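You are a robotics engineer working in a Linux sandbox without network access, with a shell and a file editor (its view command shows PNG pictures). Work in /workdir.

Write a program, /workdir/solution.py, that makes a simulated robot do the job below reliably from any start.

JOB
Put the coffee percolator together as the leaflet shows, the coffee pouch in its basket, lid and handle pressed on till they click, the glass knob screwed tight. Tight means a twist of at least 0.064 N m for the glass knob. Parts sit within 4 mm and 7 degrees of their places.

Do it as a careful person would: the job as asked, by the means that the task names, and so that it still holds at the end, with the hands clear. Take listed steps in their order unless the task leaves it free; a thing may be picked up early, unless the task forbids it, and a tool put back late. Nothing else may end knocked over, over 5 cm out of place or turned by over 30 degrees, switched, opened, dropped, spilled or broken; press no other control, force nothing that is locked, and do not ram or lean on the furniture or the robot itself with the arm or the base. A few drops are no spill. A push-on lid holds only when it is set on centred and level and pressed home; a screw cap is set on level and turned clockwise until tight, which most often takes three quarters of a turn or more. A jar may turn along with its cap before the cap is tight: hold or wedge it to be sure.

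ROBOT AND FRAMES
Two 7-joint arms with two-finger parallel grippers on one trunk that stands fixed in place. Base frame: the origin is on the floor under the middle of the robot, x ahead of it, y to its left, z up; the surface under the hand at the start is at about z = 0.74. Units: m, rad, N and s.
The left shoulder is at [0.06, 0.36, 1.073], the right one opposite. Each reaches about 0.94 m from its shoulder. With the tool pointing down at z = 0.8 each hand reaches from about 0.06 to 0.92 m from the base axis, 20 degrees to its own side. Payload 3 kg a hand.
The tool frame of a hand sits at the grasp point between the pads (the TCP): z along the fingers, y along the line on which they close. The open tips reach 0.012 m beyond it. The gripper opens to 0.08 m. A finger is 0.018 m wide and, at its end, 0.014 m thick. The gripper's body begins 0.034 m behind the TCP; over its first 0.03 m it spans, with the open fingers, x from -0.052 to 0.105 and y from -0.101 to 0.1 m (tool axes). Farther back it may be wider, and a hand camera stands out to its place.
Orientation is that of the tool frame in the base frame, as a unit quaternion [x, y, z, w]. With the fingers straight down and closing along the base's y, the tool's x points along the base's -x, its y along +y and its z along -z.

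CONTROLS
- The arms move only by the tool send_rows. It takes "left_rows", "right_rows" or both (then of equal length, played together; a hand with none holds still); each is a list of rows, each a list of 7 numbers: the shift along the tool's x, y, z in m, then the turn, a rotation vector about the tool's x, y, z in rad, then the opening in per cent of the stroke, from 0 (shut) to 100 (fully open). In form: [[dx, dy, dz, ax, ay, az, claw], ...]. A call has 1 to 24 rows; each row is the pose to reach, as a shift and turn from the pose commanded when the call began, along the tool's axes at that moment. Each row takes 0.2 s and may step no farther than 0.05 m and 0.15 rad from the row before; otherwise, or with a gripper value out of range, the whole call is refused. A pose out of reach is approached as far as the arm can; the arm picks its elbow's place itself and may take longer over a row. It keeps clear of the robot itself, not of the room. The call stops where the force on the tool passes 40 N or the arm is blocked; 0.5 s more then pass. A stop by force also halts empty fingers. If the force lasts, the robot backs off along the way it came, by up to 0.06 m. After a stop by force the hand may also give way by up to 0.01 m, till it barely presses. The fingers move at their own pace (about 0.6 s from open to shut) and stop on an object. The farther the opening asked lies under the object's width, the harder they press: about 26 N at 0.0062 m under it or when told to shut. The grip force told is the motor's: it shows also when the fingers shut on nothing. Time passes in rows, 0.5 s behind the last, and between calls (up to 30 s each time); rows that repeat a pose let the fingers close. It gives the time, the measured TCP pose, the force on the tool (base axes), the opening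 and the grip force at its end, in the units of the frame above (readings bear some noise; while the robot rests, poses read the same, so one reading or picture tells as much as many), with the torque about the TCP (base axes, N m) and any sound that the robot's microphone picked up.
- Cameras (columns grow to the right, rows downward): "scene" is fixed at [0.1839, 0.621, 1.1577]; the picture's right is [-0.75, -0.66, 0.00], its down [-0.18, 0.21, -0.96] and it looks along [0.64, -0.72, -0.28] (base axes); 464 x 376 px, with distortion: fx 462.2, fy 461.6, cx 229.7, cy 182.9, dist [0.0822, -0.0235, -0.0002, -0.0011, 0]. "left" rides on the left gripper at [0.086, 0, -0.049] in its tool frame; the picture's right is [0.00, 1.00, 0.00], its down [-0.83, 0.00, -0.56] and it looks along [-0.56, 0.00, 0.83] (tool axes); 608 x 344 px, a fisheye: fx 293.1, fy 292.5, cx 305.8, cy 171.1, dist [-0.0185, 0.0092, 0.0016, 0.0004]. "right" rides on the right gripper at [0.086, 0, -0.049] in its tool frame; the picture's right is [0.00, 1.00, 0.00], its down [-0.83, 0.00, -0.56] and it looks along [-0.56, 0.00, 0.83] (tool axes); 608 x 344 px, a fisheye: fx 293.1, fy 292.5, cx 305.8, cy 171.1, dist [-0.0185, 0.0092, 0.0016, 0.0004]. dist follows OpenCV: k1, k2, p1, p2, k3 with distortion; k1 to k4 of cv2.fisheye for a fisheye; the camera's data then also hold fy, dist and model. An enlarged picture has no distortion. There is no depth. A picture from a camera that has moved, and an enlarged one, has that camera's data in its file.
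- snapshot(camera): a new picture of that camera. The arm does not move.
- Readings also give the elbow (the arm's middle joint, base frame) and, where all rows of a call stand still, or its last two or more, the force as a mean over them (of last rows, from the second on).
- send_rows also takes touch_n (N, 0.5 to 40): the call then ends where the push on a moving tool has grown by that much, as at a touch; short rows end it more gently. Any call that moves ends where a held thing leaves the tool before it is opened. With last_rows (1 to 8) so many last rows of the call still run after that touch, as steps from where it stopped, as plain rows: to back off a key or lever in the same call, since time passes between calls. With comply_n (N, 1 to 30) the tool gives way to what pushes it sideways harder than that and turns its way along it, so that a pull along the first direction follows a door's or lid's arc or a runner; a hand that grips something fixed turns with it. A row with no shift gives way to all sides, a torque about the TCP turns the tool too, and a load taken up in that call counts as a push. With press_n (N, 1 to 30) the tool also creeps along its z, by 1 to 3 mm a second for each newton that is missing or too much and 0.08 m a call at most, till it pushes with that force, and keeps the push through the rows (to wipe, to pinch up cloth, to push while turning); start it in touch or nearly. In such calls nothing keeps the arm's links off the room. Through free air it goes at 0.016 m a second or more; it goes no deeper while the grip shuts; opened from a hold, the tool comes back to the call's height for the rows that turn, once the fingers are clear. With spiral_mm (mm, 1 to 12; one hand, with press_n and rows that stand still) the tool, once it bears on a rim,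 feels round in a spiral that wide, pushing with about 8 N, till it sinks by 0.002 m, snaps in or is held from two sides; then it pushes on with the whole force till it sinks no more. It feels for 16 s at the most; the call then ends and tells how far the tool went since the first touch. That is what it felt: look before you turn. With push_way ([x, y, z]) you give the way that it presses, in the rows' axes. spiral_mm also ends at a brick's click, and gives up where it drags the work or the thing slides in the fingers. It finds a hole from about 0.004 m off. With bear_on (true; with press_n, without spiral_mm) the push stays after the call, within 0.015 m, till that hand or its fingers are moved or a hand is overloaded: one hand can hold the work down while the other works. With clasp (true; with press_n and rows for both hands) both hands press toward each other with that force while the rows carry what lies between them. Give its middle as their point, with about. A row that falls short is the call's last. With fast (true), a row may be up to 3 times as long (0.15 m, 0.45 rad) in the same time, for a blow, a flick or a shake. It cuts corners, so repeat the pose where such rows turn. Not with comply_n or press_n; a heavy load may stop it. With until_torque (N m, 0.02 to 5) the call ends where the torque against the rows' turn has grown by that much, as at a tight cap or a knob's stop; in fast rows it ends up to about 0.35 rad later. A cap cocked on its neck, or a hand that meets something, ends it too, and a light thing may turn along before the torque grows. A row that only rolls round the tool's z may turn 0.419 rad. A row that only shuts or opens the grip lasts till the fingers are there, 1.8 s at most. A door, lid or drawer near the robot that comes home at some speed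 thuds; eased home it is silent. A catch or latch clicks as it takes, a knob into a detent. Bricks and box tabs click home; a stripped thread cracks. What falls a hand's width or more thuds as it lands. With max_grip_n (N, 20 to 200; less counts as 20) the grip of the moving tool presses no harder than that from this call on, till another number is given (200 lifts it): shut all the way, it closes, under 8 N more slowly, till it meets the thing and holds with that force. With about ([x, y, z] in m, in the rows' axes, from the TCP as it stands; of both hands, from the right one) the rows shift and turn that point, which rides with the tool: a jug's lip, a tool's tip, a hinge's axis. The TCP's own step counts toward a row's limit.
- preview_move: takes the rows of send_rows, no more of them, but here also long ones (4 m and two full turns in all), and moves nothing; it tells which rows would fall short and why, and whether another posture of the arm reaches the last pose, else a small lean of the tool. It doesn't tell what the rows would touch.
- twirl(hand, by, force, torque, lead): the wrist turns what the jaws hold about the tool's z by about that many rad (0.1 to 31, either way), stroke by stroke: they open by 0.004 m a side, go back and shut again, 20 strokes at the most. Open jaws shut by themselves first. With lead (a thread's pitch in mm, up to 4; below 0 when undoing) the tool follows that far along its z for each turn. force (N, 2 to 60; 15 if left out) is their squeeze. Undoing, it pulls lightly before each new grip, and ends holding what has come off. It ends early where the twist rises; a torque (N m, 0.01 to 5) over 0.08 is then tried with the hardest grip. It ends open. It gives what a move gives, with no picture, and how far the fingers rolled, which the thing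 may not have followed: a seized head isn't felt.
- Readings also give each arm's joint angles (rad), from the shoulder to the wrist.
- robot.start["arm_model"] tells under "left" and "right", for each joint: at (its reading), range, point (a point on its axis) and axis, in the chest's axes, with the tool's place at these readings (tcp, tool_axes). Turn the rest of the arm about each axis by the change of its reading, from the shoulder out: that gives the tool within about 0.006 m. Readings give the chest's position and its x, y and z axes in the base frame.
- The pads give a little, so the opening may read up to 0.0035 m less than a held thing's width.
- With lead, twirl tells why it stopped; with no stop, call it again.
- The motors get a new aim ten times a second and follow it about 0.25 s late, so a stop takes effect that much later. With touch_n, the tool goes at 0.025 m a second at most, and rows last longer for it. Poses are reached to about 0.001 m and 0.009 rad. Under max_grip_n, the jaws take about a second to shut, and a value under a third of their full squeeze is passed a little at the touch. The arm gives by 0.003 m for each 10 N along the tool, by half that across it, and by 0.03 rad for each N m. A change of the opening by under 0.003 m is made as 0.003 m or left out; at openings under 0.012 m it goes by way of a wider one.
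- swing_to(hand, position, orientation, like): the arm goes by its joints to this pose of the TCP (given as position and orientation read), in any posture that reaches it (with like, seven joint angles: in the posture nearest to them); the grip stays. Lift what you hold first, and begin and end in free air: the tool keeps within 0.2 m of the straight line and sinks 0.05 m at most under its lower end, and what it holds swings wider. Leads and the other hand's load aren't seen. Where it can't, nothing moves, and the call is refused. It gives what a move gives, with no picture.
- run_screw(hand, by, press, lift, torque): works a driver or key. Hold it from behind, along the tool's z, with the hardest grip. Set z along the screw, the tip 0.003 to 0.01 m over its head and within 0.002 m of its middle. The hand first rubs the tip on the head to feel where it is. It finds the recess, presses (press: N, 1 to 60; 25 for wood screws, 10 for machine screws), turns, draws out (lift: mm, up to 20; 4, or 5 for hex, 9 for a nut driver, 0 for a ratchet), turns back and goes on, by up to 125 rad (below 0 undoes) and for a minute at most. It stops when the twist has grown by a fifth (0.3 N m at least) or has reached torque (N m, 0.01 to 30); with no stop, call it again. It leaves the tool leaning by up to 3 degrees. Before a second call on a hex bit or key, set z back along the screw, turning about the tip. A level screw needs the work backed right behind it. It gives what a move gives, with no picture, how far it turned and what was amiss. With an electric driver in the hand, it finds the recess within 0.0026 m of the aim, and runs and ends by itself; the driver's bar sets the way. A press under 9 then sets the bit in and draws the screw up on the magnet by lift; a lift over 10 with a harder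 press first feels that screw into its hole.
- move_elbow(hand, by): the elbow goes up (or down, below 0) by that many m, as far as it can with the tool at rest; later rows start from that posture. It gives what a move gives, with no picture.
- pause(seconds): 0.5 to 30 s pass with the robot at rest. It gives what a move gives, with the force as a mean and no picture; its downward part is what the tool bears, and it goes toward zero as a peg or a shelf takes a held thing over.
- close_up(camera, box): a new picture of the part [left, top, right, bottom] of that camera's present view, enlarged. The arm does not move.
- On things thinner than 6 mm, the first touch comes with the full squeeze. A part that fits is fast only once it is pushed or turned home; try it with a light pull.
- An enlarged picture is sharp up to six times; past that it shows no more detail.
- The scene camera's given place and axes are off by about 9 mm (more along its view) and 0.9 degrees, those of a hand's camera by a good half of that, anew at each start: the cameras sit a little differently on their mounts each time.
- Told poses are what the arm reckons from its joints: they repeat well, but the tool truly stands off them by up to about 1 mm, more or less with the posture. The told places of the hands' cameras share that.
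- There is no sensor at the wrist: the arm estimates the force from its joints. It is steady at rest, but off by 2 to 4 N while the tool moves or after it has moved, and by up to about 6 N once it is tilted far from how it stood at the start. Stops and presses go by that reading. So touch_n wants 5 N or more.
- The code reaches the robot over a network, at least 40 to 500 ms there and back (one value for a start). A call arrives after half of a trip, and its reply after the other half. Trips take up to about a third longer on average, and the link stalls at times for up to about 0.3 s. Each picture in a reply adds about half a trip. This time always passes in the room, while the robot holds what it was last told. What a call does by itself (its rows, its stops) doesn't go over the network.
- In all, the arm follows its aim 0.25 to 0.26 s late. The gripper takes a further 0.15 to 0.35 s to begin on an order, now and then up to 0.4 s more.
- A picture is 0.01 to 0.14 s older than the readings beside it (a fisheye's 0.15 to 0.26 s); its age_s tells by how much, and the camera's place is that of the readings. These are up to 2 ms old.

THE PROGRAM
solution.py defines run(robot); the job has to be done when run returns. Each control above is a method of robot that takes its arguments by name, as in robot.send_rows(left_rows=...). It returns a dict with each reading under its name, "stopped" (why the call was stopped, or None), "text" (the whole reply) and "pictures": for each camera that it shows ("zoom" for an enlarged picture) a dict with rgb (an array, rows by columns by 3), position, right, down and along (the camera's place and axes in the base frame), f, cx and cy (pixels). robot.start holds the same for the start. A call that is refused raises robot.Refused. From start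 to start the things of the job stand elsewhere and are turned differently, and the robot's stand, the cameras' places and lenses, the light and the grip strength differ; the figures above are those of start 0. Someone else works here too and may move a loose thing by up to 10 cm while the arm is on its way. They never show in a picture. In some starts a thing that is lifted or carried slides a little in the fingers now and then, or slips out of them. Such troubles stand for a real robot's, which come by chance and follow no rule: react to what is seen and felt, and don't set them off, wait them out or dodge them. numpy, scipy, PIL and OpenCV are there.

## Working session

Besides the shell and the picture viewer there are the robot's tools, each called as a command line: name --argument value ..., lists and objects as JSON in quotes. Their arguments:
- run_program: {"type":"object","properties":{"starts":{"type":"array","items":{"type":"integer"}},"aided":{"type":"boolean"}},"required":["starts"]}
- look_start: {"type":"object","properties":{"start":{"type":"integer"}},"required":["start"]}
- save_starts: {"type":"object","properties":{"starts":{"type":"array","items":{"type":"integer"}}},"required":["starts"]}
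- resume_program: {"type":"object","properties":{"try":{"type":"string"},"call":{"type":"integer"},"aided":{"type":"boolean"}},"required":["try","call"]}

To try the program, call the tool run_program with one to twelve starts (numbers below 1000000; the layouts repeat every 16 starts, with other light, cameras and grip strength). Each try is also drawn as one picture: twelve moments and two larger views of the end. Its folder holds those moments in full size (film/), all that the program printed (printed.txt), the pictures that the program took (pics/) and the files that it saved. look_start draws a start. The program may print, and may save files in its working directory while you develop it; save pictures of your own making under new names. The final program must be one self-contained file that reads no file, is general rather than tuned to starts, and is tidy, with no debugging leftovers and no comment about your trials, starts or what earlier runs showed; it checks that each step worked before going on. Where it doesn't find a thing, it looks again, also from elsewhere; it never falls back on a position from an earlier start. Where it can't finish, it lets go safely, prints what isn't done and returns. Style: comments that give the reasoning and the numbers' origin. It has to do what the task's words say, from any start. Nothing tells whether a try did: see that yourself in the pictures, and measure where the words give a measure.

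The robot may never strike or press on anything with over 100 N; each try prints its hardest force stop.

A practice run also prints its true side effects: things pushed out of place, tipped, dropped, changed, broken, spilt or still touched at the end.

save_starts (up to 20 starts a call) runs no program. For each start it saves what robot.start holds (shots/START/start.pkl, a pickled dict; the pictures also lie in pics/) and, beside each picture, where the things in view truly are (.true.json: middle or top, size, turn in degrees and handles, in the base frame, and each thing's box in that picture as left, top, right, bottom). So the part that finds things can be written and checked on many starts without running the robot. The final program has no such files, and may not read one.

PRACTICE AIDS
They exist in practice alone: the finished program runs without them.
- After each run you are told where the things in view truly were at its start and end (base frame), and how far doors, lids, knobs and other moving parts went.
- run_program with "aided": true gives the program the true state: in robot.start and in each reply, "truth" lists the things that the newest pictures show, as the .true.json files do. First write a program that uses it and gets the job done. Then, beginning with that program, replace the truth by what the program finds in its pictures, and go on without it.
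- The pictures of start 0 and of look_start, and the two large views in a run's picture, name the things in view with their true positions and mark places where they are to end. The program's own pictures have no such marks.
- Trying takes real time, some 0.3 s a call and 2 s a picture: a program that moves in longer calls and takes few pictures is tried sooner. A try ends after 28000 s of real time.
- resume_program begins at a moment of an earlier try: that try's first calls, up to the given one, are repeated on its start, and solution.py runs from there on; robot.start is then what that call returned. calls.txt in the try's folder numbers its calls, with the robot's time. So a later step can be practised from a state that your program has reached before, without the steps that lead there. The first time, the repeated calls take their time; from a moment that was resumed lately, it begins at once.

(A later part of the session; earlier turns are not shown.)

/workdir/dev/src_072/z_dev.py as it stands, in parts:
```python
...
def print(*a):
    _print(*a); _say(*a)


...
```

```bash
cd /workdir && sed -n 1385,1475p solution.py; sed -n 94,116p runs/073_start325/calls.txt; ls runs/073_start325/pics | sed -n 1,80p | tr '\n' ' '
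```

```text
            # Only its line of sight is sure. The fingers take a part within 1.5 mm, so it has slid
            # down that line only if it would else be nearer to the camera than that.
            sight, level, back = middle(part, held) - view.eye, heading(arm.pose.yaw), guess.foot - held.foot
            held = held.moved(sight * max(back[2] / sight[2], (back @ level - 1.5 * MM) / (sight @ level)))
        if held.match >= SEEN:
            arm.note_hold(held, part.shape.surface(held))
        if held.match < SEEN or held.axis @ guess.axis < np.cos(0.1):
            raise Mishap(f"the {part.name} hangs askew in the fingers")

    def is_seated(self, arm, part):
        """Look, if need be from a second side, whether the part sits in its place."""
        table = self.table
        for swing in (0.0, 2.0):
            yaw = self.yaw_at_pot(arm, (table.yaw + np.pi if part is HANDLE else arm.pose.yaw) + swing)
            # The deeper it lies in the pot, the steeper the look has to be.
            over = at_height(table.seat(part).foot, OVER_POT) + (0.03 if part in (STEM, SPRING) else 0) * heading(yaw)
            self.go(arm, arm.within_reach(Pose(over, yaw), 0.01))
            arm.rest()
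            try:
                pot = self.find_pot(arm.look(table.places[POT].foot + RIM, 0.012))
            except Mishap:
                continue
            seat = table.seat(part).moved((pot.foot[2] - TABLE) * UP)
            screens = [other.shape.screen(table.seat(other)) for other in (POT, *table.fitted) if other is not part]
            # A rough part's height shows only as a shift, and so does the handle's, seen end on.
            rise, lean = (0.0, 0.0) if part in (*ROUGH, HANDLE) else (6 * MM, 0.05)
            view = arm.look(part.shape.surface(seat), 0.012)
            found = locate([view], part.shape, seat, (5 * MM, 5 * MM, rise), lean, screens)
            # After a click there is no doubt that it is there. The 7 degrees and 4 mm are the task's.
            if (found.match > (SEEN if self.clicked() else SEATED) and found.axis[2] > np.cos(np.radians(7))
                    and np.linalg.norm(middle(part, found) - middle(part, seat)) < 4 * MM):
                return True
        return False

    # -- taking and setting down

    def pick(self, part, relay=True):
        """Take the part in the best way there is, and tell which that was. Without relay, any
        direct grasp is preferred."""
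        for _ in range(5):
            if part not in self.table.places:
                raise Mishap(f"the {part.name} is nowhere to be seen")
            grasp = self.table.grasp(part, relay=relay) or self.table.grasp(part)
            if not grasp:
                self.make_room(part)
                continue
            arm, guess = grasp.arm, self.table.places[part]
            hover = arm.within_reach(grasp.pose.moved(HOVER * UP), 0.005)
            self.go(arm, hover)
            arm.set_jaws(grasp.opening)
            self.descend(arm, hover.position[2])
            place = self.find(arm, part)
            # The plan holds as long as the part lies within its margins.
            if (np.linalg.norm(middle(part, place) - middle(part, guess)) < 4 * MM
                    and np.linalg.norm(place.axis - guess.axis) * part.shape.height < 5 * MM):
                break
        else:
            raise Mishap(f"the {part.name} doesn't keep still")
        spin = wrap(bearing(place.axis) - bearing(guess.axis)) if place.lies() else 0.0
        pose = replace(grasp.pose, yaw=grasp.pose.yaw + spin).putting(grasp.pose.inward(guess.foot), place.foot)
        arm.settle(pose.moved(0.045 * UP), 0.8 * MM)
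        self.descend(arm, pose.position[2])
        if place.lies():  # flat pads turn it square to themselves
            way = pose.yaw if heading(pose.yaw) @ place.axis > 0 else pose.yaw + np.pi
            axis = sloping(way, np.arcsin(place.axis[2]))
            along = (pose.position - place.foot) @ place.axis
            self.table.places[part] = place = Place(place.along(along) - along * axis, axis)
        arm.grip(part, place, self.table.skin(part), self.table.handhold(part).width)
        del self.table.places[part]
        return grasp

    def set_down(self, arm, model, wish, *tests):
        """Put the held part, with the hand as in the model pose, on the free spot nearest to the
        wished one that passes the first test that any spot passes."""
        part, table = arm.part, self.table
        berth = next(filter(None, (table.berth(arm, model, wish, test) for test in tests)), None)
        if not berth:
            raise Mishap(f"there is no room to set the {part.name} down")
        self.go(arm, berth)
        arm.settle(replace(berth, position=at_height(berth.position, arm.pose.position[2])), MM)
        arm.feel(berth.position[2] - MM)
        if arm.pose.position[2] > berth.position[2] + 0.02:
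            raise Mishap(f"something is under the {part.name}")
        after = table.after(arm, arm.pose)
        table.places, table.yaw = after.places, after.yaw
        arm.release()
        arm.rise(0.05)

    def move_aside(self, things, test):
        """Move the first of these things that can be put where the table passes the test, and
        leave as much room round the pot as there is. Tells whether one could be."""
94 210.9 s pause
95 211.2 s close_up
96 219.6 s send_rows
97 221.0 s send_rows
98 225.0 s send_rows
99 226.1 s swing_to
100 231.8 s send_rows
101 235.3 s send_rows
102 236.3 s send_rows
103 238.2 s send_rows
104 239.4 s pause
105 239.7 s close_up
106 241.4 s send_rows
107 244.7 s send_rows
108 245.8 s send_rows
109 246.8 s send_rows
110 252.4 s send_rows
111 257.1 s send_rows
112 258.1 s swing_to
113 262.5 s send_rows
114 263.9 s pause
115 264.3 s close_up
116 268.5 s send_rows
000_left.json 000_left.png 000_right.json 000_right.png 000_scene.json 000_scene.png 012_zoom.json 012_zoom.png 016_zoom.json 016_zoom.png 024_zoom.json 024_zoom.png 028_zoom.json 028_zoom.png 032_zoom.json 032_zoom.png 036_zoom.json 036_zoom.png 039_zoom.json 039_zoom.png 043_zoom.json 043_zoom.png 047_zoom.json 047_zoom.png 051_zoom.json 051_zoom.png 055_zoom.json 055_zoom.png 061_zoom.json 061_zoom.png 079_zoom.json 079_zoom.png 082_zoom.json 082_zoom.png 086_zoom.json 086_zoom.png 090_zoom.json 090_zoom.png 093_zoom.json 093_zoom.png 097_zoom.json 097_zoom.png 100_zoom.json 100_zoom.png 105_zoom.json 105_zoom.png 108_zoom.json 108_zoom.png 115_zoom.json 115_zoom.png 119_zoom.json 119_zoom.png 131_zoom.json 131_zoom.png 142_zoom.json 142_zoom.png 146_zoom.json 146_zoom.png 153_zoom.json 153_zoom.png 156_zoom.json 156_zoom.png 165_zoom.json 165_zoom.png 186_zoom.json 186_zoom.png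 192_zoom.json 192_zoom.png 193_zoom.json 193_zoom.png 204_zoom.json 204_zoom.png 205_zoom.json 205_zoom.png 216_zoom.json 216_zoom.png 223_zoom.json 223_zoom.png 224_zoom.json 224_zoom.png 
```

View /workdir/runs/073_start325/pics/131_zoom.png

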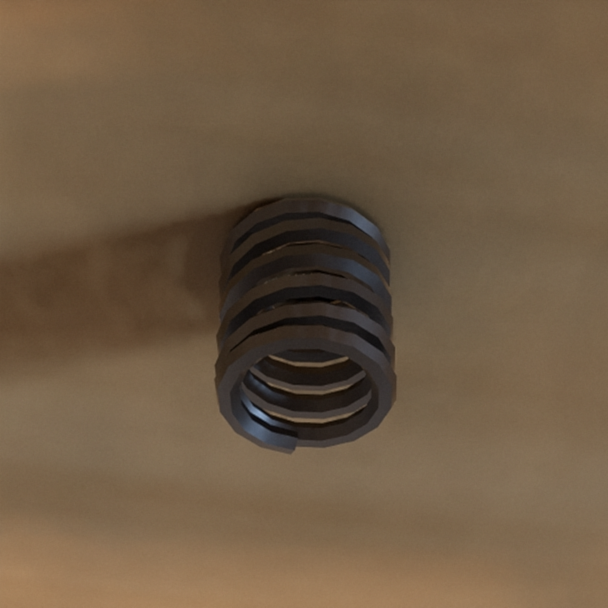

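```bash
cd /workdir && cat > solution.py <<'EOF'
def run(robot):
    print(robot.start["text"])
    for cam in ("scene", "right", "left"):
        robot.snapshot(camera=cam)
    print(robot.pause(seconds=0.5)["text"])
EOF
grep -n "def feel" -A32 dev/solution_072.py
```

```text
762:    def feel(self, z, force=8, step=4 * MM):
763-        """Go straight down to this height of the TCP, or till the push has grown by force. The
764-        reading is off by up to 4 N on the move, so less than twice that would stop on nothing."""
765-        rows = self.pose.way_to(replace(self.pose, position=at_height(self.pose.position, z)), step)
766-        for first in range(0, len(rows), 24):
767-            if self.send(rows[first:first + 24], touch_n=force)["stopped"]:
768-                break
769-
770-    def rise(self, height):
771-        self.follow([self.within_reach(self.pose.moved(height * UP), 0.003)], 0.02)
772-
773-    def unwind(self):
774-        """Back to the posture of the start, with the elbow up. The arm picks its elbow's place
775-        itself, and over many moves that drifts till a joint is at its end."""
776-        self.read(self.robot.swing_to(hand=self.name, position=self.pose.position.tolist(),
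777-                                      orientation=Rotation.from_matrix(self.pose.axes).as_quat().tolist(),
778-                                      like=list(self.robot.start["arm_model"][self.name]["at"])))
779-
780-    def set_jaws(self, opening, **options):
781-        self.opening = opening
782-        self.send([self.pose], **options)
783-
784-    def grip(self, part, place, skin, span):
785-        """Shut on the part, which is that wide there. The soft pouch gets the lightest grip."""
786-        self.set_jaws(0.0, max_grip_n=20 if part is POUCH else 200)
787-        # By the task the pads give by 3.5 mm, and the pouch gives by a tenth of its width.
788-        if not -0.0035 - span / 10 < self.width - span < 0.003 or self.width < 0.001:
789-            raise Mishap(f"the fingers shut on {self.width / MM:.0f} mm, which isn't the {part.name}")
790-        self.note_grip(part, place, skin, span)
791-
792-    def note_grip(self, part, place, skin, span):
793-        self.part, self.taken, self.span = part, self.pose, span
794-        self.note_hold(place, skin)
```

resume_program --try "073_start325" --call 107

```text
start 325: the program ran to its end; ended at 248 s after 4 calls; force stops 0; side effects: perc pot is still touched; picture: runs/074_start325/film.png
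truly, at the start (base frame, m): percolator pot middle [0.789, -0.115, 0.809], turned -93.0 degrees; pump stem middle [0.63, -0.112, 0.811], turned -76.0 degrees; basket spring middle [0.8, 0.018, 0.749], turned 2.0 degrees; coffee basket middle [0.681, 0.313, 0.76], turned -149.0 degrees; coffee pouch middle [0.751, 0.169, 0.753], turned -146.0 degrees; spreader plate middle [0.671, -0.335, 0.748], turned 2.0 degrees; percolator lid middle [0.797, -0.354, 0.756], turned -89.0 degrees; glass knob middle [0.69, -0.471, 0.756], turned 88.0 degrees; wooden handle middle [0.634, -0.219, 0.753], turned -49.0 degrees
truly, at the end (base frame, m): percolator pot middle [0.632, 0.062, 0.809], turned -91.0 degrees; pump stem middle [0.63, -0.112, 0.811], turned -76.0 degrees; basket spring middle [0.8, 0.018, 0.749], turned 2.0 degrees; coffee basket middle [0.681, 0.313, 0.76], turned -149.0 degrees; coffee pouch middle [0.751, 0.169, 0.753], turned -146.0 degrees; spreader plate middle [0.671, -0.335, 0.748], turned 2.0 degrees; glass knob middle [0.69, -0.471, 0.756], turned 88.0 degrees; wooden handle middle [0.634, -0.219, 0.753], turned -49.0 degrees; leaflet middle [1.007, -0.074, 0.873], turned -93.0 degrees; burner grate middle [0.735, 0.728, 0.965], turned 0.0 degrees; burner cap middle [0.734, 0.728, 0.954], turned 0.0 degrees
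clock: 244.7
left_position: [0.4497, 0.4294, 1.0605]
left_orientation: [-0.001, 1.0, 0.004, 0.001]
left_force: [-0.5, -1.0, -0.3]
left_torque: [0.18, -0.04, -0.04]
left_width: 0.08
left_finger_force: 0.0
left_joint angles: [-0.428, -0.468, 0.241, 2.562, 0.117, 1.035, -0.271]
left_elbow: [0.004, 0.3129, 1.3909]
right_position: [0.8039, 0.0206, 0.7734]
right_orientation: [-0.101, 0.981, 0.024, 0.164]
right_force: [0.4, 0.2, -0.1]
right_torque: [0.0, 0.01, -0.1]
right_width: 0.0304
right_finger_force: 0.0
right_joint angles: [0.328, 1.271, 0.276, 0.925, -0.496, 0.674, 0.51]
right_elbow: [0.3609, -0.234, 1.091]
right joints allow a turn about the tool's z of: [1.745, -4.189]
the right forearm leant on something, up to 46 N
chest position: [-0.0002, -0.0001, 1.0731]
chest axes: [[1.0, 0.0, 0.0002], [0.0, 1.0, 0.0001], [-0.0002, -0.0001, 1.0]]
hardest press of base, trunk or arm so far: 45 N
stops so far: 1
stopped in row 12 (right hand): the arm was blocked (forearm on something outside); the commanded pose is now the measured one
clock: 247.4
left_position: [0.4499, 0.4295, 1.0604]
left_orientation: [-0.001, 1.0, 0.004, 0.001]
left_force: [-0.3, -1.1, -0.8]
left_mean force: [-0.34, -1.05, -0.82]
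left_torque: [0.2, -0.01, -0.01]
left_width: 0.08
left_finger_force: 0.1
left_joint angles: [-0.428, -0.468, 0.241, 2.562, 0.117, 1.035, -0.271]
left_elbow: [0.004, 0.3129, 1.3909]
right_position: [0.8041, 0.0206, 0.7734]
right_orientation: [-0.101, 0.981, 0.024, 0.164]
right_force: [0.6, 0.4, -0.2]
right_mean force: [0.59, 0.44, -0.17]
right_torque: [-0.03, 0.02, -0.1]
right_width: 0.0304
right_finger_force: 0.1
right_joint angles: [0.328, 1.269, 0.276, 0.925, -0.496, 0.674, 0.51]
right_elbow: [0.3609, -0.234, 1.091]
the right forearm leant on something, up to 6 N
chest position: [-0.0001, 0.0, 1.0731]
chest axes: [[1.0, 0.0, 0.0001], [0.0, 1.0, 0.0], [-0.0001, 0.0, 1.0]]
hardest press of base, trunk or arm so far: 45 N
stops so far: 1
```

```bash
cd /workdir && cp dev/solution_072.py solution.py && cmp solution.py runs/073_start325/solution.py && echo restored; ls runs | tail -3
```

```text
restored
073_start334
073_start335
074_start325
```

View /workdir/runs/074_start325/film.png

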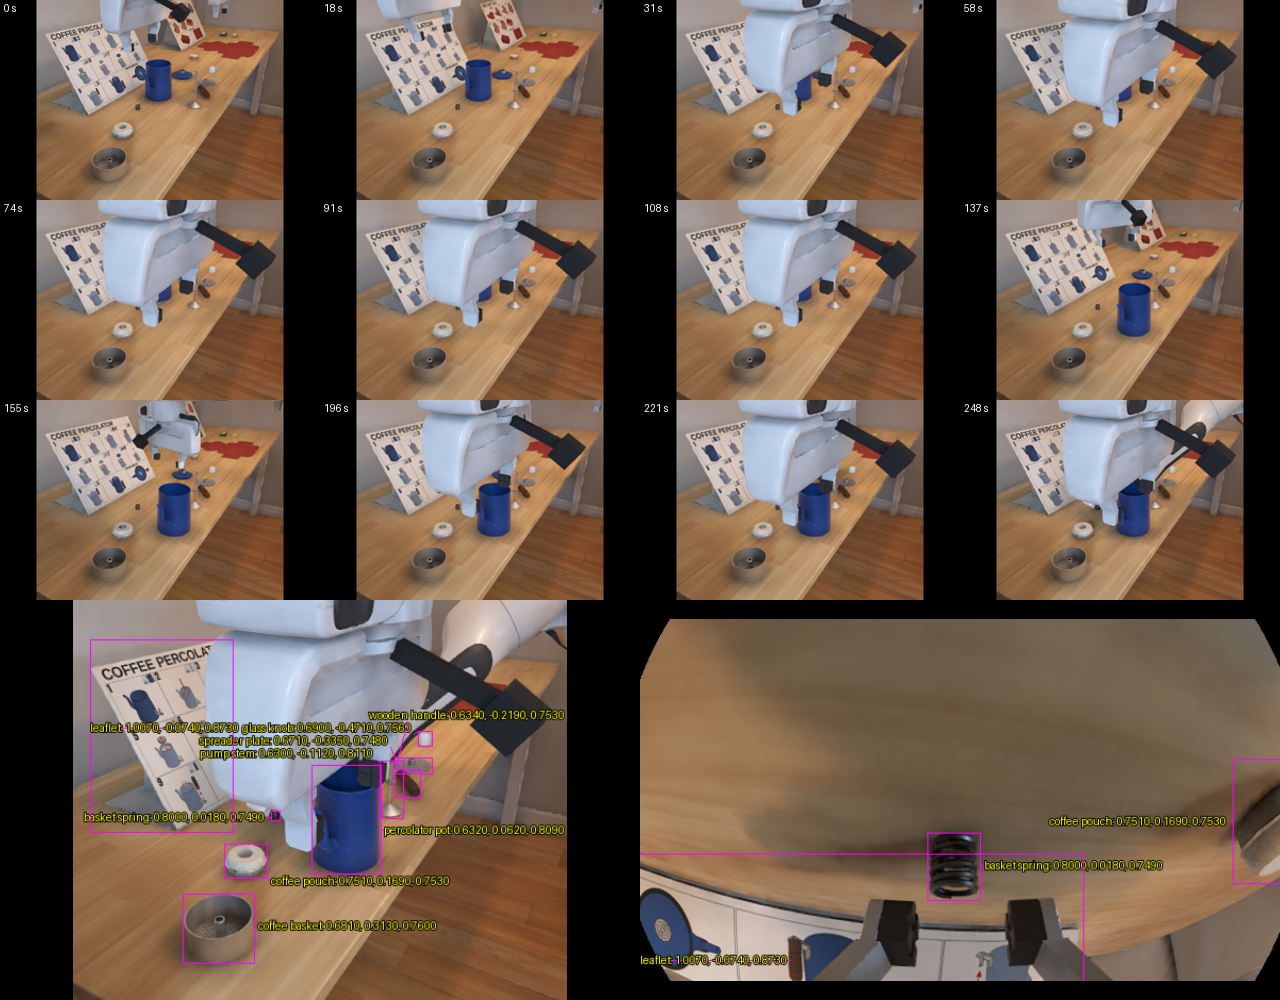

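```bash
cd /workdir && ls src dev runs/074_start325/pics; cat build.sh; wc -l src/*; grep -n -i "forearm\|wrist\|elbow" solution.py
```

```text
dev:
base0.py
collect.py
dims.py
e1.py
e2.py
e3.py
e4.py
e5.py
e6.py
e7.py
e8.py
ed.py
ends.py
far.py
lint.py
loads.pkl
loads.py
margins.py
mkres.py
mksv.py
mounts.pkl
plansim.py
solution_052.py
solution_059.py
solution_072.py
src_026
src_030
src_040
src_051
src_057
src_059
src_072
sv.pkl
svshow.py
svtest.py
timeline.py
vt.py
walls.pkl
x1.py
x_h.py
x_slip.py

runs/074_start325/pics:
135_scene.json
135_scene.png
136_right.json
136_right.png
137_left.json
137_left.png

src:
a_head.py
b_vision.py
c_parts.py
d_hands.py
e_table.py
f_job.py
z_dev.py
#!/bin/bash
# build.sh [dev]: join the modules into solution.py
cd /workdir; cat src/[a-y]_*.py > solution.py; [ "$1" = dev ] && cat src/z_dev.py >> solution.py; python3 -m py_compile solution.py && wc -l solution.py
   105 src/a_head.py
   291 src/b_vision.py
   163 src/c_parts.py
   280 src/d_hands.py
   382 src/e_table.py
   640 src/f_job.py
   146 src/z_dev.py
  2007 total
573:# From the arm's model: the wrist lies behind the TCP and off the tool's axis, and at most so
575:WRIST_BEHIND, WRIST_ASIDE, STRETCH = 0.207, 0.088, 0.719
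582:    lowers one finger. The yaw isn't wrapped, so it also tells how the wrist is wound."""
627:                          [(-48, -90, -WRIST_BEHIND / MM), (48, 90, -110)]])
651:# The under side of a ball as thick as the forearm.
652:FOREARM = np.vstack([ring(0.07 * np.sin(a), -0.07 * np.cos(a), int(40 * np.sin(a)) + 1)
690:    def wrist(self, pose):
691:        behind = pose.outward(-WRIST_BEHIND * UP)
693:        return behind + WRIST_ASIDE * unit(inward - (inward @ pose.axes[:, 2]) * pose.axes[:, 2])
696:        return STRETCH - np.linalg.norm(self.wrist(pose) - self.shoulder)
699:        """Whether it can take this pose near the table. The wrist doesn't bend far enough for
713:        """Points on hand and forearm. The elbow is always up, so the straight line from the
714:        wrist to the shoulder is the lowest that the forearm can be."""
715:        wrist = self.wrist(pose)
716:        balls = [wrist + FOREARM + k * 0.06 * unit(self.shoulder - wrist) for k in range(4)]
774:        """Back to the posture of the start, with the elbow up. The arm picks its elbow's place
886:    the wrist not wound up."""
1237:STROKE = 2.4        # of the wrist on the knob: as much as fits slowly into the rows of one call
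```

```bash
cd /workdir && cat src/d_hands.py | sed -n 1,215p
```

```text
# ----------------------------------------------------------------------------------- hands


class Mishap(Exception):
    """A step went wrong, in a way that a new look and a new try may mend."""


# From the task: the camera's place and axes in the tool frame, and how far the tips stand out.
CAMERA = np.array([0.086, 0.0, -0.049])
CAMERA_AXES = unit(np.array([[0, 1, 0], [-0.83, 0, -0.56], [-0.56, 0, 0.83]]))
TIPS = 0.012
# From the arm's model: the wrist lies behind the TCP and off the tool's axis, and at most so
# far from the shoulder.
WRIST_BEHIND, WRIST_ASIDE, STRETCH = 0.207, 0.088, 0.719


@dataclass(frozen=True)
class Pose:
    """Where the TCP is and how the hand is held. At yaw 0 the fingers point down with the
    camera on the robot's side. tilt swings the tips away from the camera's side, and roll
    lowers one finger. The yaw isn't wrapped, so it also tells how the wrist is wound."""
    position: np.ndarray
    yaw: float
    tilt: float = 0.0
    roll: float = 0.0

    @cached_property
    def axes(self):
        return Rotation.from_euler("ZXY", [self.yaw, self.roll, np.pi - self.tilt]).as_matrix()

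    def angles(self):
        return np.array([self.yaw, self.tilt, self.roll])

    def moved(self, shift):
        return replace(self, position=self.position + shift)

    def outward(self, points):
        """Points of the tool frame in the base frame."""
        return self.position + points @ self.axes.T

    def inward(self, points):
        return (points - self.position) @ self.axes

    def putting(self, point, target):
        """The hand held like this, with this point of the tool frame at the target."""
        return self.moved(target - self.outward(point))

    def way_to(self, goal, step):
        """Poses at even steps to the goal. Turns of 0.1 rad keep within the rows' limit, also
        in a long call about a changing axis."""
        shift, spin = goal.position - self.position, goal.angles() - self.angles()
        count = int(max(np.linalg.norm(shift) / step, np.abs(spin).sum() / 0.1)) + 1
        return [Pose(self.position + share * shift, *(self.angles() + share * spin))
                for share in np.arange(1, count + 1) / count]


def hand_boxes(opening):
    """The hand as boxes in the tool frame, each by two corners in mm. The first five, which
    are pads, fingers and palm, are those that the camera can see."""
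    y = opening / 2 / MM
    return MM * np.array([[(-9, y, -9), (9, y + 15, 12)], [(-9, -y - 15, -9), (9, -y, 12)],
                          [(-11, y, -40), (11, y + 27, -9)], [(-11, -y - 27, -40), (11, -y, -9)],
                          [(-20, -104, -110), (20, 104, -35)],
                          [(-54, -16, -88), (-29, 16, -43)],  # the box behind the palm
                          [(20, -14, -100), (110, 14, -62)], [(76, -14, -75), (98, 14, -45)],  # the camera
                          [(-48, -90, -WRIST_BEHIND / MM), (48, 90, -110)]])


@lru_cache(maxsize=None)
def hand_skin(opening):
    faces = []
    for low, high in hand_boxes(opening):
        lines = [np.linspace(a, b, int((b - a) / (2 * SKIN)) + 2) for a, b in zip(low, high)]
        points = np.array(list(product(*lines)))
        faces.append(points[(np.isclose(points, low) | np.isclose(points, high)).any(axis=1)])
    return np.vstack(faces)


def hand_screen(pose, opening):
    def hides(points, eye):
        start = pose.inward(eye)
        # Grown by 1.5 mm, lest a finger's own outline be taken for a part's.
        boxes = hand_boxes(opening)[:5, :, None] + np.array([-1.5 * MM, 1.5 * MM])[:, None, None]
        crossings = (boxes - start) / (pose.inward(points) - start + 1e-12)
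        enter, leave = crossings.min(axis=1).max(axis=-1), crossings.max(axis=1).min(axis=-1)
        return ((enter < leave) & (enter < 1) & (leave > 0)).any(axis=0)
    return hides


# The under side of a ball as thick as the forearm.
FOREARM = np.vstack([ring(0.07 * np.sin(a), -0.07 * np.cos(a), int(40 * np.sin(a)) + 1)
                     for a in np.linspace(0, np.pi / 2, 9)])


class Arm:
    """One arm, its camera and what it holds."""

    def __init__(self, robot, name):
        self.robot, self.name, self.side = robot, name, 1 if name == "left" else -1
        self.shoulder = np.array([0.06, 0.36 * self.side, 1.073])
        self.lens = robot.start["pictures"][name]
        self.mount, self.calibrated = np.zeros(6), False
        self.pose, self.opening = Pose(np.zeros(3), 0.0), 0.08
        # The part held, the pose and width of its grip, its place and skin in the tool frame.
        self.part = self.taken = self.span = self.hold = self.load = None
        self.clicked = False  # whether a catch has been heard to take
        self.read(robot.start)

    def read(self, reply):
        yaw, roll, pitch = Rotation.from_quat(reply[self.name + "_orientation"]).as_euler("ZXY")
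        self.pose = Pose(np.array(reply[self.name + "_position"]), self.pose.yaw + wrap(yaw - self.pose.yaw),
                         wrap(np.pi - pitch), roll)
        self.width = reply[self.name + "_width"]
        self.clicked |= "snap" in reply["text"].partition("heard")[2]
        if self.part and self.width < self.span / 2:
            part, self.part = self.part, None
            raise Mishap(f"the {part.name} is not in the fingers")

    # -- what it can reach

    def azimuth(self, point):
        return bearing(point - self.shoulder)

    def yaws(self, point):
        """The hand's yaws at a point, in steps of 15 degrees. By the arm's model the last joint
        goes 164 degrees either way from a middle that lies 45 degrees inward."""
        return self.azimuth(point) + np.radians(-45 * self.side + np.arange(-150, 151, 15))

    def wrist(self, pose):
        behind = pose.outward(-WRIST_BEHIND * UP)
        inward = self.shoulder - behind
        return behind + WRIST_ASIDE * unit(inward - (inward @ pose.axes[:, 2]) * pose.axes[:, 2])

    def spare_reach(self, pose):
        return STRETCH - np.linalg.norm(self.wrist(pose) - self.shoulder)

    def reaches(self, pose):
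        """Whether it can take this pose near the table. The wrist doesn't bend far enough for
        a hand that points away from the shoulder by over 43 degrees."""
        outward = pose.axes[:, 2] @ heading(self.azimuth(pose.position))
        return self.spare_reach(pose) > 5 * MM and outward < np.sin(np.radians(43))

    def within_reach(self, pose, spare):
        """The pose, drawn back toward the shoulder if it leaves less reach than this to spare."""
        return pose.moved(min(0.0, self.spare_reach(pose) - spare) * heading(self.azimuth(pose.position)))

    def works_at(self, pot):
        """Whether it can hold the longest part upright over a pot here, with reach to spare."""
        return self.spare_reach(Pose(pot.along(POT.shape.height + STEM.grip + 0.03), 0.0)) > 0.02

    def skin(self, pose, opening):
        """Points on hand and forearm. The elbow is always up, so the straight line from the
        wrist to the shoulder is the lowest that the forearm can be."""
        wrist = self.wrist(pose)
        balls = [wrist + FOREARM + k * 0.06 * unit(self.shoulder - wrist) for k in range(4)]
        return np.vstack([pose.outward(hand_skin(round(opening, 3))), *balls])

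    def body(self, pose):
        """The same with the load."""
        if not self.part:
            return self.skin(pose, self.opening)
        return np.vstack([self.skin(pose, self.span), pose.outward(self.load)])

    # -- moves

    def send(self, poses, **options):
        """One call through these poses. The rows count from the measured pose while the arm
        adds them to the commanded one, so each call also takes out the error of the last."""
        rows = [[*self.pose.inward(pose.position), *Rotation.from_matrix(self.pose.axes.T @ pose.axes).as_rotvec(),
                 100 * self.opening / 0.08] for pose in poses]
        reply = self.robot.send_rows(**{self.name + "_rows": np.array(rows).tolist()}, **options)
        self.read(reply)
        return reply

    def follow(self, goals, step=0.04):
        """Go through free air by way of these poses, in calls of at most 24 rows."""
        goals, end = list(goals), goals[-1]
        for _ in range(10):
            rows, last = [], self.pose
            while goals and len(rows) < 24:
                rows += last.way_to(goals[0], step)
                last = goals.pop(0) if len(rows) <= 24 else last
            stopped = self.send(rows[:24])["stopped"]
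            if stopped:
                raise Mishap(f"the {self.name} arm stopped: {stopped}")
            if not goals and np.linalg.norm(self.pose.position - end.position) < 4 * MM:
                return
            goals = goals or [end]
        raise Mishap(f"the {self.name} arm fell short")

    def settle(self, goal, tolerance):
        """Go to a pose close by, exactly; with a load, it is its foot that counts. Play in the
        joints leaves some 0.5 mm after each move, by chance, so it may take a few tries."""
        point = self.hold.foot if self.part else np.zeros(3)
        self.follow([goal], 0.02)
        for _ in range(6):
            if gap(self.pose.outward(point), goal.outward(point)) < tolerance:
                return
            self.send([self.pose.putting(point, goal.outward(point))])

    def feel(self, z, force=8, step=4 * MM):
        """Go straight down to this height of the TCP, or till the push has grown by force. The
        reading is off by up to 4 N on the move, so less than twice that would stop on nothing."""
        rows = self.pose.way_to(replace(self.pose, position=at_height(self.pose.position, z)), step)
        for first in range(0, len(rows), 24):
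            if self.send(rows[first:first + 24], touch_n=force)["stopped"]:
                break

    def rise(self, height):
        self.follow([self.within_reach(self.pose.moved(height * UP), 0.003)], 0.02)

    def unwind(self):
        """Back to the posture of the start, with the elbow up. The arm picks its elbow's place
```

```bash
cd /workdir && cat src/e_table.py
```

```text
# ----------------------------------------------------------------------------------- table


class Relief:
    """How high some points stand over the table, as a map, grown by a margin."""

    CELL, CORNER, SIZE = 3 * MM, np.array([0.2, -0.9]), np.array([330, 560])

    def __init__(self, points, margin):
        heights = np.zeros(self.SIZE[::-1], np.float32)
        x, y = np.clip(np.round(self.cells(points)).astype(int), 0, self.SIZE - 1).T
        np.maximum.at(heights, (y, x), points[:, 2] - TABLE + margin)
        self.heights = cv2.dilate(heights, disc((margin + SKIN / 2) / self.CELL))

    def cells(self, points):
        return (points[:, :2] - self.CORNER) / self.CELL

    def headroom(self, points):
        """How far these points could go down before one meets something."""
        return (points[:, 2] - TABLE - sample(self.heights, self.cells(points))).min()


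@dataclass(frozen=True)
class Grasp:
    """direct: held like this, the part can go on to the pot or, if it has fallen, be stood up."""
    arm: Arm
    pose: Pose
    opening: float
    direct: bool
    cost: float


# The hand's tilts. Beyond them the camera or the box behind the palm comes down to the table.
TILTS = np.radians([0, 10, -10, 18, -18, 26, -26, 34, -34, -42])
# What it costs to pass other things this close, and to set a part down and take it anew.
CROWDING = ((0.02, 0.0), (0.01, 1.0), (0.005, 3.0), (0.002, 12.0))
RELAY = 6.0
BETWEEN = np.array([0.64, 0.0])  # the middle of where both hands reach, pointing down
# How far over the table from its shoulder a hand gets: pointing down, leaning, and with the stem.
NEAR, FAR, FARTHEST = 0.79, 0.87, 0.97


def awkwardness(arm, pose, tilt, play):
    """Best is a hand at this tilt with reach to spare, little play between jaws and part, and
    the wrist not wound up."""
    return (5 * abs(pose.tilt - tilt) + 10 * abs(pose.roll) + 50 * max(0, 0.05 - arm.spare_reach(pose)) + 50 * play
            + 0.3 * abs(pose.yaw - arm.azimuth(pose.position)))


def wall_grips(arm, pot, height):
    """The ways to hold the open pot, with one finger inside. Near the rim its wall is 48.2 mm
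    out and leans by 0.048 rad. Like the next two, this gives poses and openings."""
    for yaw, side, tilt in product(arm.yaws(pot.foot), (1, -1), TILTS[:5]):
        wall = pot.along(height) + 0.0482 * heading(yaw + side * np.pi / 2)
        yield Pose(wall, yaw, tilt, 0.048 * side), gape(POT.width)


def standing_grips(arm, part, place, tilts):
    """A leaning hand holds the part higher up, so that the pads' corners keep as clear as ever."""
    for yaw, tilt in product(arm.yaws(place.foot), tilts):
        pose = Pose(np.zeros(3), yaw, tilt)
        rise = -pose.outward(pad_corners(0))[:, 2].min() - TIPS
        yield pose.moved(place.along(part.grip + rise)), gape(part.width)


def lying_grips(arm, part, place, *choices):
    """The choices are: how far from its foot it is taken; the hand's yaw against its axis, which
    may be askew since the jaws turn it as they shut; the hand's tilt; and its roll."""
    yaws = arm.yaws(place.foot)
    for along, spin, tilt, roll in product(*choices):
        yaw = yaws.mean() + wrap(bearing(place.axis) + spin - yaws.mean())
        # Askew, the pads meet it by their edges, up to 17 mm from the TCP. If one of them passes
        # its end, the other one flicks it away.
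        if yaws[0] <= yaw <= yaws[-1] and min(along, part.shape.height - along) > 0.008 + 0.032 * abs(np.sin(spin)):
            pose, opening = Pose(place.along(along), yaw, tilt, roll), gape(part.width) + 0.03 * abs(np.sin(spin))
            rise = max(-3 * MM, TABLE + 2 * MM - pose.outward(pad_corners(opening))[:, 2].min())
            yield pose.moved(rise / pose.axes[2, 2] * pose.axes[:, 2]), opening


def hoeing(hold, yaw, point):
    """The pose that holds the stem out like a hoe, with the lower edge of its foot at the point.
    The hand leans as far as it can, 42 degrees; the foot's cone then stands about upright."""
    pose = Pose(np.zeros(3), yaw, np.radians(42))
    down = pose.inward(-UP)
    return pose.putting(hold.foot + STEM.shape.radius * unit(down - (down @ hold.axis) * hold.axis), point)


@lru_cache(maxsize=None)
def pad_corners(opening):
    return np.array([corner for box in hand_boxes(opening)[:2] for corner in product(*box.T)])


class Table:
    """What is known to stand where, and the ways and grips that keep clear of it."""

    def __init__(self, arms):
        self.arms = arms
        self.places = {}  # of the pot and of the parts that lie loose
        self.yaw = 0.0    # of the pot's pin
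        self.fitted = []
        self.walls = np.zeros((0, 3))  # the tops of all else: leaflet, stove, other people's things
        self.strangers = Relief(self.walls, 0.0)  # the walls as they were before anything could fall
        self.front = 0.0
        self.duds = []    # sightings that a close look didn't bear out

    def without(self, part):
        table = copy(self)
        table.places = {other: place for other, place in self.places.items() if other is not part}
        return table

    def seat(self, part):
        """The part's place on the pot."""
        out = PIN_OUT if part is HANDLE else 0.0
        return Place(self.places[POT].along(part.seat) + out * heading(self.yaw), UP)

    def skin(self, part):
        skins = [part.shape.surface(self.places[part])]
        if part is POT:
            skins += [self.tube_skin(), *(inner.shape.surface(self.seat(inner)) for inner in self.fitted)]
        return np.vstack(skins)

    def tube_skin(self):
        centres, _, radii = tubes(self.places[POT], self.yaw)
        return np.vstack([centres + radii * way for way in (UP, -UP, *ring(1, 0, 8))])

    def obstacles(self):
        return np.vstack([self.walls, *(self.skin(part) for part in self.places)])

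    def distance(self, points):
        """The level distance from the nearer shoulder."""
        return np.min([gap(points, arm.shoulder) for arm in self.arms], axis=0)

    def screens(self):
        return [part.shape.screen(place) for part, place in self.places.items()]

    # -- from wide views

    def survey(self, views):
        """Find the front edge, the pot, the loose parts and the walls anew."""
        self.front = np.median([front_edge(view) for view in views])
        spots = TABLE_SPOTS[TABLE_SPOTS[:, 0] > self.front]
        spots = spots[self.distance(spots) < FARTHEST]
        self.places, covered = {}, [np.zeros(view.light.shape[:2], np.float32) for view in views]
        # A small part looks like a piece of a big one, so the big ones claim their pixels first.
        # Sightings with under 0.6 of their edges, and fallen parts, have to wait for a second round.
        for fallen, part in product((False, True), (POT, LID, BASKET, STEM, POUCH, PLATE, KNOB, HANDLE, SPRING)):
            if part in self.fitted or part in self.places:
                continue
            seen = [(view, place) for view, mask in zip(views, covered)
                    for place in sightings(view, mask, part, spots, fallen)]
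            place = max((replace(place, match=self.credit(part, view, place, seen)) for view, place in seen),
                        key=lambda place: place.match, default=None)
            if not place or place.match < (0.3 if fallen or part is POT else 0.6):
                continue
            if part is POT:
                self.yaw = pot_yaw(views, place)
            self.places[part] = at_rest(part, place)
            covered = [np.maximum(mask, view.silhouette(self.skin(part))) for view, mask in zip(views, covered)]
        self.walls = walls(views, covered, self.front)

    def credit(self, part, view, place, seen):
        """A sighting counts for more where another view has it too, and for less where it has
        misled before or where something else has stood from the start."""
        def same(other):
            return gap(middle(part, place), middle(part, other)) < 0.02

        second = max((other.match for source, other in seen if source is not view and same(other)), default=0.0)
        doubts = sum(name is part and same(dud) for name, dud in self.duds)
        doubts += self.strangers.headroom(at_height(middle(part, place), TABLE)[None]) < 0
        return (place.match + second / 2) * 0.6 ** doubts

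    def sure_of(self, part):
        """Whether it was sighted well enough. Nothing else looks like the pot, even with its lid on."""
        return part in self.places and self.places[part].match > (0.5 if part is POT else 0.75)

    # -- plans

    def handhold(self, part):
        """What the fingers shut on to take the part: the closed pot goes by its lid or knob."""
        return self.fitted[-1] if part is POT and LID in self.fitted else part

    def direct_grips(self, arm, part):
        """The ways to hold a part so that it can go on to the pot or, if it has fallen, be stood
        up; and the ways to hold the pot."""
        place, top = self.places[part], self.handhold(part)
        if top is POT:  # with the basket in, only the tips find room, 2.5 mm over the plate
            return wall_grips(arm, place, PLATE.seat + 4.5 * MM + TIPS if BASKET in self.fitted else POT.grip)
        if part is POT:
            return standing_grips(arm, top, self.seat(top), TILTS)
        # To come upright, a lying part has to have its top on the camera's side. The handle is
        # fitted by the right hand, held level. The others are stood on the table, which the hand
        # only gets near enough to if it leans the other way now.
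        if part is HANDLE:
            fits = place.lies() and arm.name == "right"
            return lying_grips(arm, part, place, [part.waist], [np.pi], [0], [0]) if fits else ()
        if place.lies():
            return lying_grips(arm, part, place, [part.waist], [np.pi], TILTS[TILTS > 0.3], [0])
        fits = POT in self.places and arm.works_at(self.places[POT])
        return standing_grips(arm, part, place, [0]) if fits else ()

    def relay_grips(self, arm, part):
        """The ways to hold a part just to move it."""
        place = self.places[part]
        if part is POT:
            return ()
        if not place.lies():
            return standing_grips(arm, part, place, TILTS)
        # A long part in a tight spot may have to be taken by an end, askew, or with a rolled hand.
        ends = [share * part.shape.height for share in (0.27, 0.85) if part in (STEM, HANDLE)]
        spins = np.add.outer([0, np.pi], [0, 0.25, -0.25, 0.5, -0.5]).ravel()
        return lying_grips(arm, part, place, [part.waist, *ends], spins, TILTS, (0, 0.2, -0.2))

    def offers(self, part, direct):
        """The grasps that are in reach, cheapest first, before crowding is counted."""
        snug = gape(self.handhold(part).width)
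        tilt = max(TILTS) if direct and part is not HANDLE and self.places[part].lies() else 0.0
        grips, extra = (self.direct_grips, 0.0) if direct else (self.relay_grips, RELAY)
        grasps = [Grasp(arm, pose, opening, direct, extra + awkwardness(arm, pose, tilt, opening - snug))
                  for arm in self.arms if arm.calibrated
                  for pose, opening in grips(arm, part) if arm.reaches(pose)]
        return sorted(grasps, key=lambda grasp: grasp.cost)

    def grasp(self, part, limit=np.inf, relay=True):
        """The cheapest way to take the part that is clear and costs less than limit, or None."""
        best, reliefs = None, []
        for direct in (True, False):
            for offer in self.offers(part, direct) if direct or relay and limit > RELAY else ():
                if offer.cost >= limit:
                    break
                if not reliefs:
                    points = self.without(part).obstacles()
                    points = np.vstack([points, self.tube_skin()]) if part is POT else points
                    reliefs = [(Relief(points, margin), extra) for margin, extra in CROWDING]
                skin = offer.arm.skin(offer.pose, offer.opening)
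                cost = offer.cost + next((extra for relief, extra in reliefs if relief.headroom(skin) > 0), np.inf)
                if cost < limit:
                    best, limit = replace(offer, cost=cost), cost
        return best

    def outliers(self):
        """The loose parts that only a leaning hand gets at, if any does. The stem, which is to
        rake them in, doesn't count."""
        return [part for part, place in self.places.items()
                if part not in (POT, STEM) and self.distance(middle(part, place)) > NEAR]

    def stroke(self, arm, part):
        """The poses between which this hand, holding the stem, draws in a part that is about as
        far off as the fingers get, or farther; or None. The foot passes 5 mm over the table."""
        centre = at_height(middle(part, self.places[part]), TABLE + 5 * MM)
        if part not in self.outliers() or self.distance(centre) < FAR - 0.02:
            return None
        hold = Place(STEM.grip * UP, -UP) if STEM in self.places else arm.hold
        hoe = STEM.shape.surface(hold)
        own, others = Relief(self.skin(part), 2 * MM), Relief(self.without(STEM).without(part).obstacles(), 2 * MM)
        for aside in sorted(np.linspace(-0.8, 0.8, 17), key=abs):
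            yaw = arm.azimuth(centre) + aside
            behind = (hoeing(hold, yaw, centre + out * heading(yaw)) for out in np.arange(0, 0.2, 2 * MM))
            start = next(pose for pose in behind if own.headroom(pose.outward(hoe)) > 0)
            end = hoeing(hold, yaw, centre - (gap(centre, arm.shoulder) - FAR + 0.04) * heading(yaw))
            bodies = (np.vstack([arm.skin(pose, STEM.width), pose.outward(hoe)]) for pose in end.way_to(start, 0.01))
            if arm.reaches(start) and all(others.headroom(body) > 0 for body in bodies):
                return start, end
        return None

    def rakes(self, part):
        """Whether the hand that would take the stem can draw the part in with it."""
        grasp = STEM in self.places and not self.places[STEM].lies() and self.grasp(STEM, relay=False)
        return grasp and self.stroke(grasp.arm, part)

    def served(self, which=all):
        """Whether all hands, or any, work at the pot."""
        return which(arm.works_at(self.places[POT]) for arm in self.arms)

    def room(self):
        """How far the loose parts keep from the pot's axis."""
        return min((gap(self.places[POT].foot, place.along(end)) for part, place in self.places.items()
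                    if part is not POT for end in (0, part.shape.height)), default=np.inf)

    def crowd(self):
        """The loose parts that lie between the hands, from the middle outward."""
        apart = {part: gap(middle(part, place), BETWEEN) for part, place in self.places.items() if part is not POT}
        return sorted((part for part in apart if apart[part] < 0.2), key=apart.get)

    def movable(self, part, test):
        """Whether the part can be taken and set down such that the table then passes the test."""
        grasp = self.grasp(part)
        if not grasp:
            return False
        arm = copy(grasp.arm)
        arm.pose = grasp.pose
        arm.note_grip(part, self.places[part], self.skin(part), self.handhold(part).width)
        return self.without(part).berth(arm, arm.pose, arm.pose.position, test) is not None

    def berth(self, arm, model, wish, suits):
        """A pose like the model, as near as can be to a wished point, that sets the held part on
        a free spot such that suits approves of the table as it would then be. Or None."""
        part, relief = arm.part, Relief(self.obstacles(), 0.015)
        centre, lies = middle(part, arm.hold), arm.held(model).lies()
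        # Down till the part stands on the table, or the hand is 2 mm over it.
        lowest = min(model.outward(arm.load)[:, 2].min(), arm.skin(model, arm.span)[:, 2].min() - 2 * MM)
        # The table is known to be there before the robot, and between the things that stand on it.
        sides = [-0.25, 0.25, arm.taken.outward(centre)[1], *(place.foot[1] for place in self.places.values())]
        spots = at_height([0.72, 0.0], model.outward(centre)[2] + TABLE - lowest) + grid((0.18, 0.6, 0), 0.015)
        spots = spots[(spots[:, 1] > min(sides) - 0.05) & (spots[:, 1] < max(sides) + 0.01)]
        for spot in spots[np.argsort(gap(spots, wish))]:
            for yaw in sorted(arm.yaws(spot), key=lambda yaw: abs(yaw - model.yaw)):
                pose = replace(model, yaw=yaw).putting(centre, spot)
                load = pose.outward(arm.load)
                base = load[load[:, 2] < load[:, 2].min() + 0.03]
                if relief.headroom(load) < -3 * MM or base[:, 0].min() < self.front + 0.015:
                    break
                if arm.reaches(pose) and relief.headroom(arm.skin(pose, gape(arm.span))) > -3 * MM:
                    if suits(self.after(arm, pose)):
                        return pose
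                    if not lies:  # it stands the same at any yaw
                        break
        return None

    def after(self, arm, pose):
        """The table as it is once the held part has been let go at this pose."""
        table = copy(self)
        table.places = {**self.places, arm.part: at_rest(arm.part, replace(arm.held(pose), match=1.0))}
        if arm.part is POT:
            table.yaw += pose.yaw - arm.taken.yaw
        return table

    def route(self, arm, goal):
        """The way to the goal, each pose raised till hand and load are clear. A load stays low,
        so that it takes no harm if it slips; an empty hand goes over the top of any part."""
        def placed(pose, z):
            return arm.within_reach(replace(pose, position=at_height(pose.position, z)), 0.004)

        def need(pose, z):
            return z + 0.01 - relief.headroom(arm.body(placed(pose, z)))

        relief = Relief(self.obstacles(), 0.015)
        poses = [arm.pose, *arm.pose.way_to(goal, 0.02)]
        floor = TABLE if arm.part else TABLE + KNOB.seat + KNOB.shape.height + 0.02
        heights = [max(floor, min(poses[0].position[2], pose.position[2])) for pose in poses]
        # The arm cuts corners, so it is up a step early and stays up a step late.
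        sinks = 0.03 * np.maximum(np.abs(np.subtract.outer(*[np.arange(len(poses))] * 2)) - 1, 0)
        # A pose that is out of reach is drawn in, the more so the lower it is. That may bring it
        # over other things, so it is checked again once it has been raised.
        for _ in range(2):
            heights = np.maximum(heights, (list(map(need, poses, heights)) - sinks).max(axis=1))
        end = max(goal.position[2], need(goal, goal.position[2]))
        return list(map(placed, [poses[0], *poses, goal, goal], [heights[0], *heights, heights[-1], end]))


def front_edge(view):
    """The x of the table's front edge: the best straight line across the view near the robot."""
    line = np.array([0.52, view.eye[1], TABLE]) + grid((0, 0.12, 0), 6 * MM)
    shifts = grid((0.08, 0, 0), 2 * MM)
    return line[0, 0] + shifts[view.support(line, np.tile([0, 1, 0], (len(line), 1)), shifts, 4 * MM).argmax(), 0]


def walls(views, covered, front):
    """The tops of whatever is neither table nor a known part. Each such patch counts as a convex
    block, as high as the level at which the views see wood through it."""
    unknown = [view.grey * (1 - cv2.dilate(known, disc(8))) for view, known in zip(views, covered)]
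    bare = [1 - cv2.morphologyEx(view.grey, cv2.MORPH_CLOSE, disc(10)) for view in views]

    def seen(masks, points):
        return np.any([(sample(mask, view.pixels(points)) > 0.5) & view.shows(points)
                       for view, mask in zip(views, masks)], axis=0)

    spots = np.array([0.8, -0.1, TABLE]) + grid((0.3, 0.78, 0), 6 * MM)  # all that a hand can pass over
    rising = (spots[:, 0] > front + 0.01) & seen(unknown, spots) & ~seen(bare, spots)
    taken = rising.astype(np.uint8).reshape(len(np.unique(spots[:, 0])), -1)
    for _ in range(13):  # to 1.0 m, the top of the leaflet
        spots[rising, 2] += 0.02
        rising[rising] = ~seen(bare, spots[rising])
    for outline in cv2.findContours(taken, cv2.RETR_EXTERNAL, cv2.CHAIN_APPROX_SIMPLE)[0]:
        inside = cv2.fillConvexPoly(np.zeros_like(taken), cv2.convexHull(outline), 1).ravel() > 0
        spots[inside, 2] = spots[inside, 2].max()
        if spots[inside, 0].min() > 0.8 and spots[inside, 2].max() > 0.95:
            # What stands so tall at the back is a leaflet. It leans back by 30 degrees; 26 are counted on.
            depth = 6 * MM * np.cumsum(inside.reshape(taken.shape), axis=0).ravel()
            spots[inside, 2] = np.minimum(spots[inside, 2], TABLE + 0.02 + 2 * depth[inside])
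    return spots[spots[:, 2] > TABLE]
```

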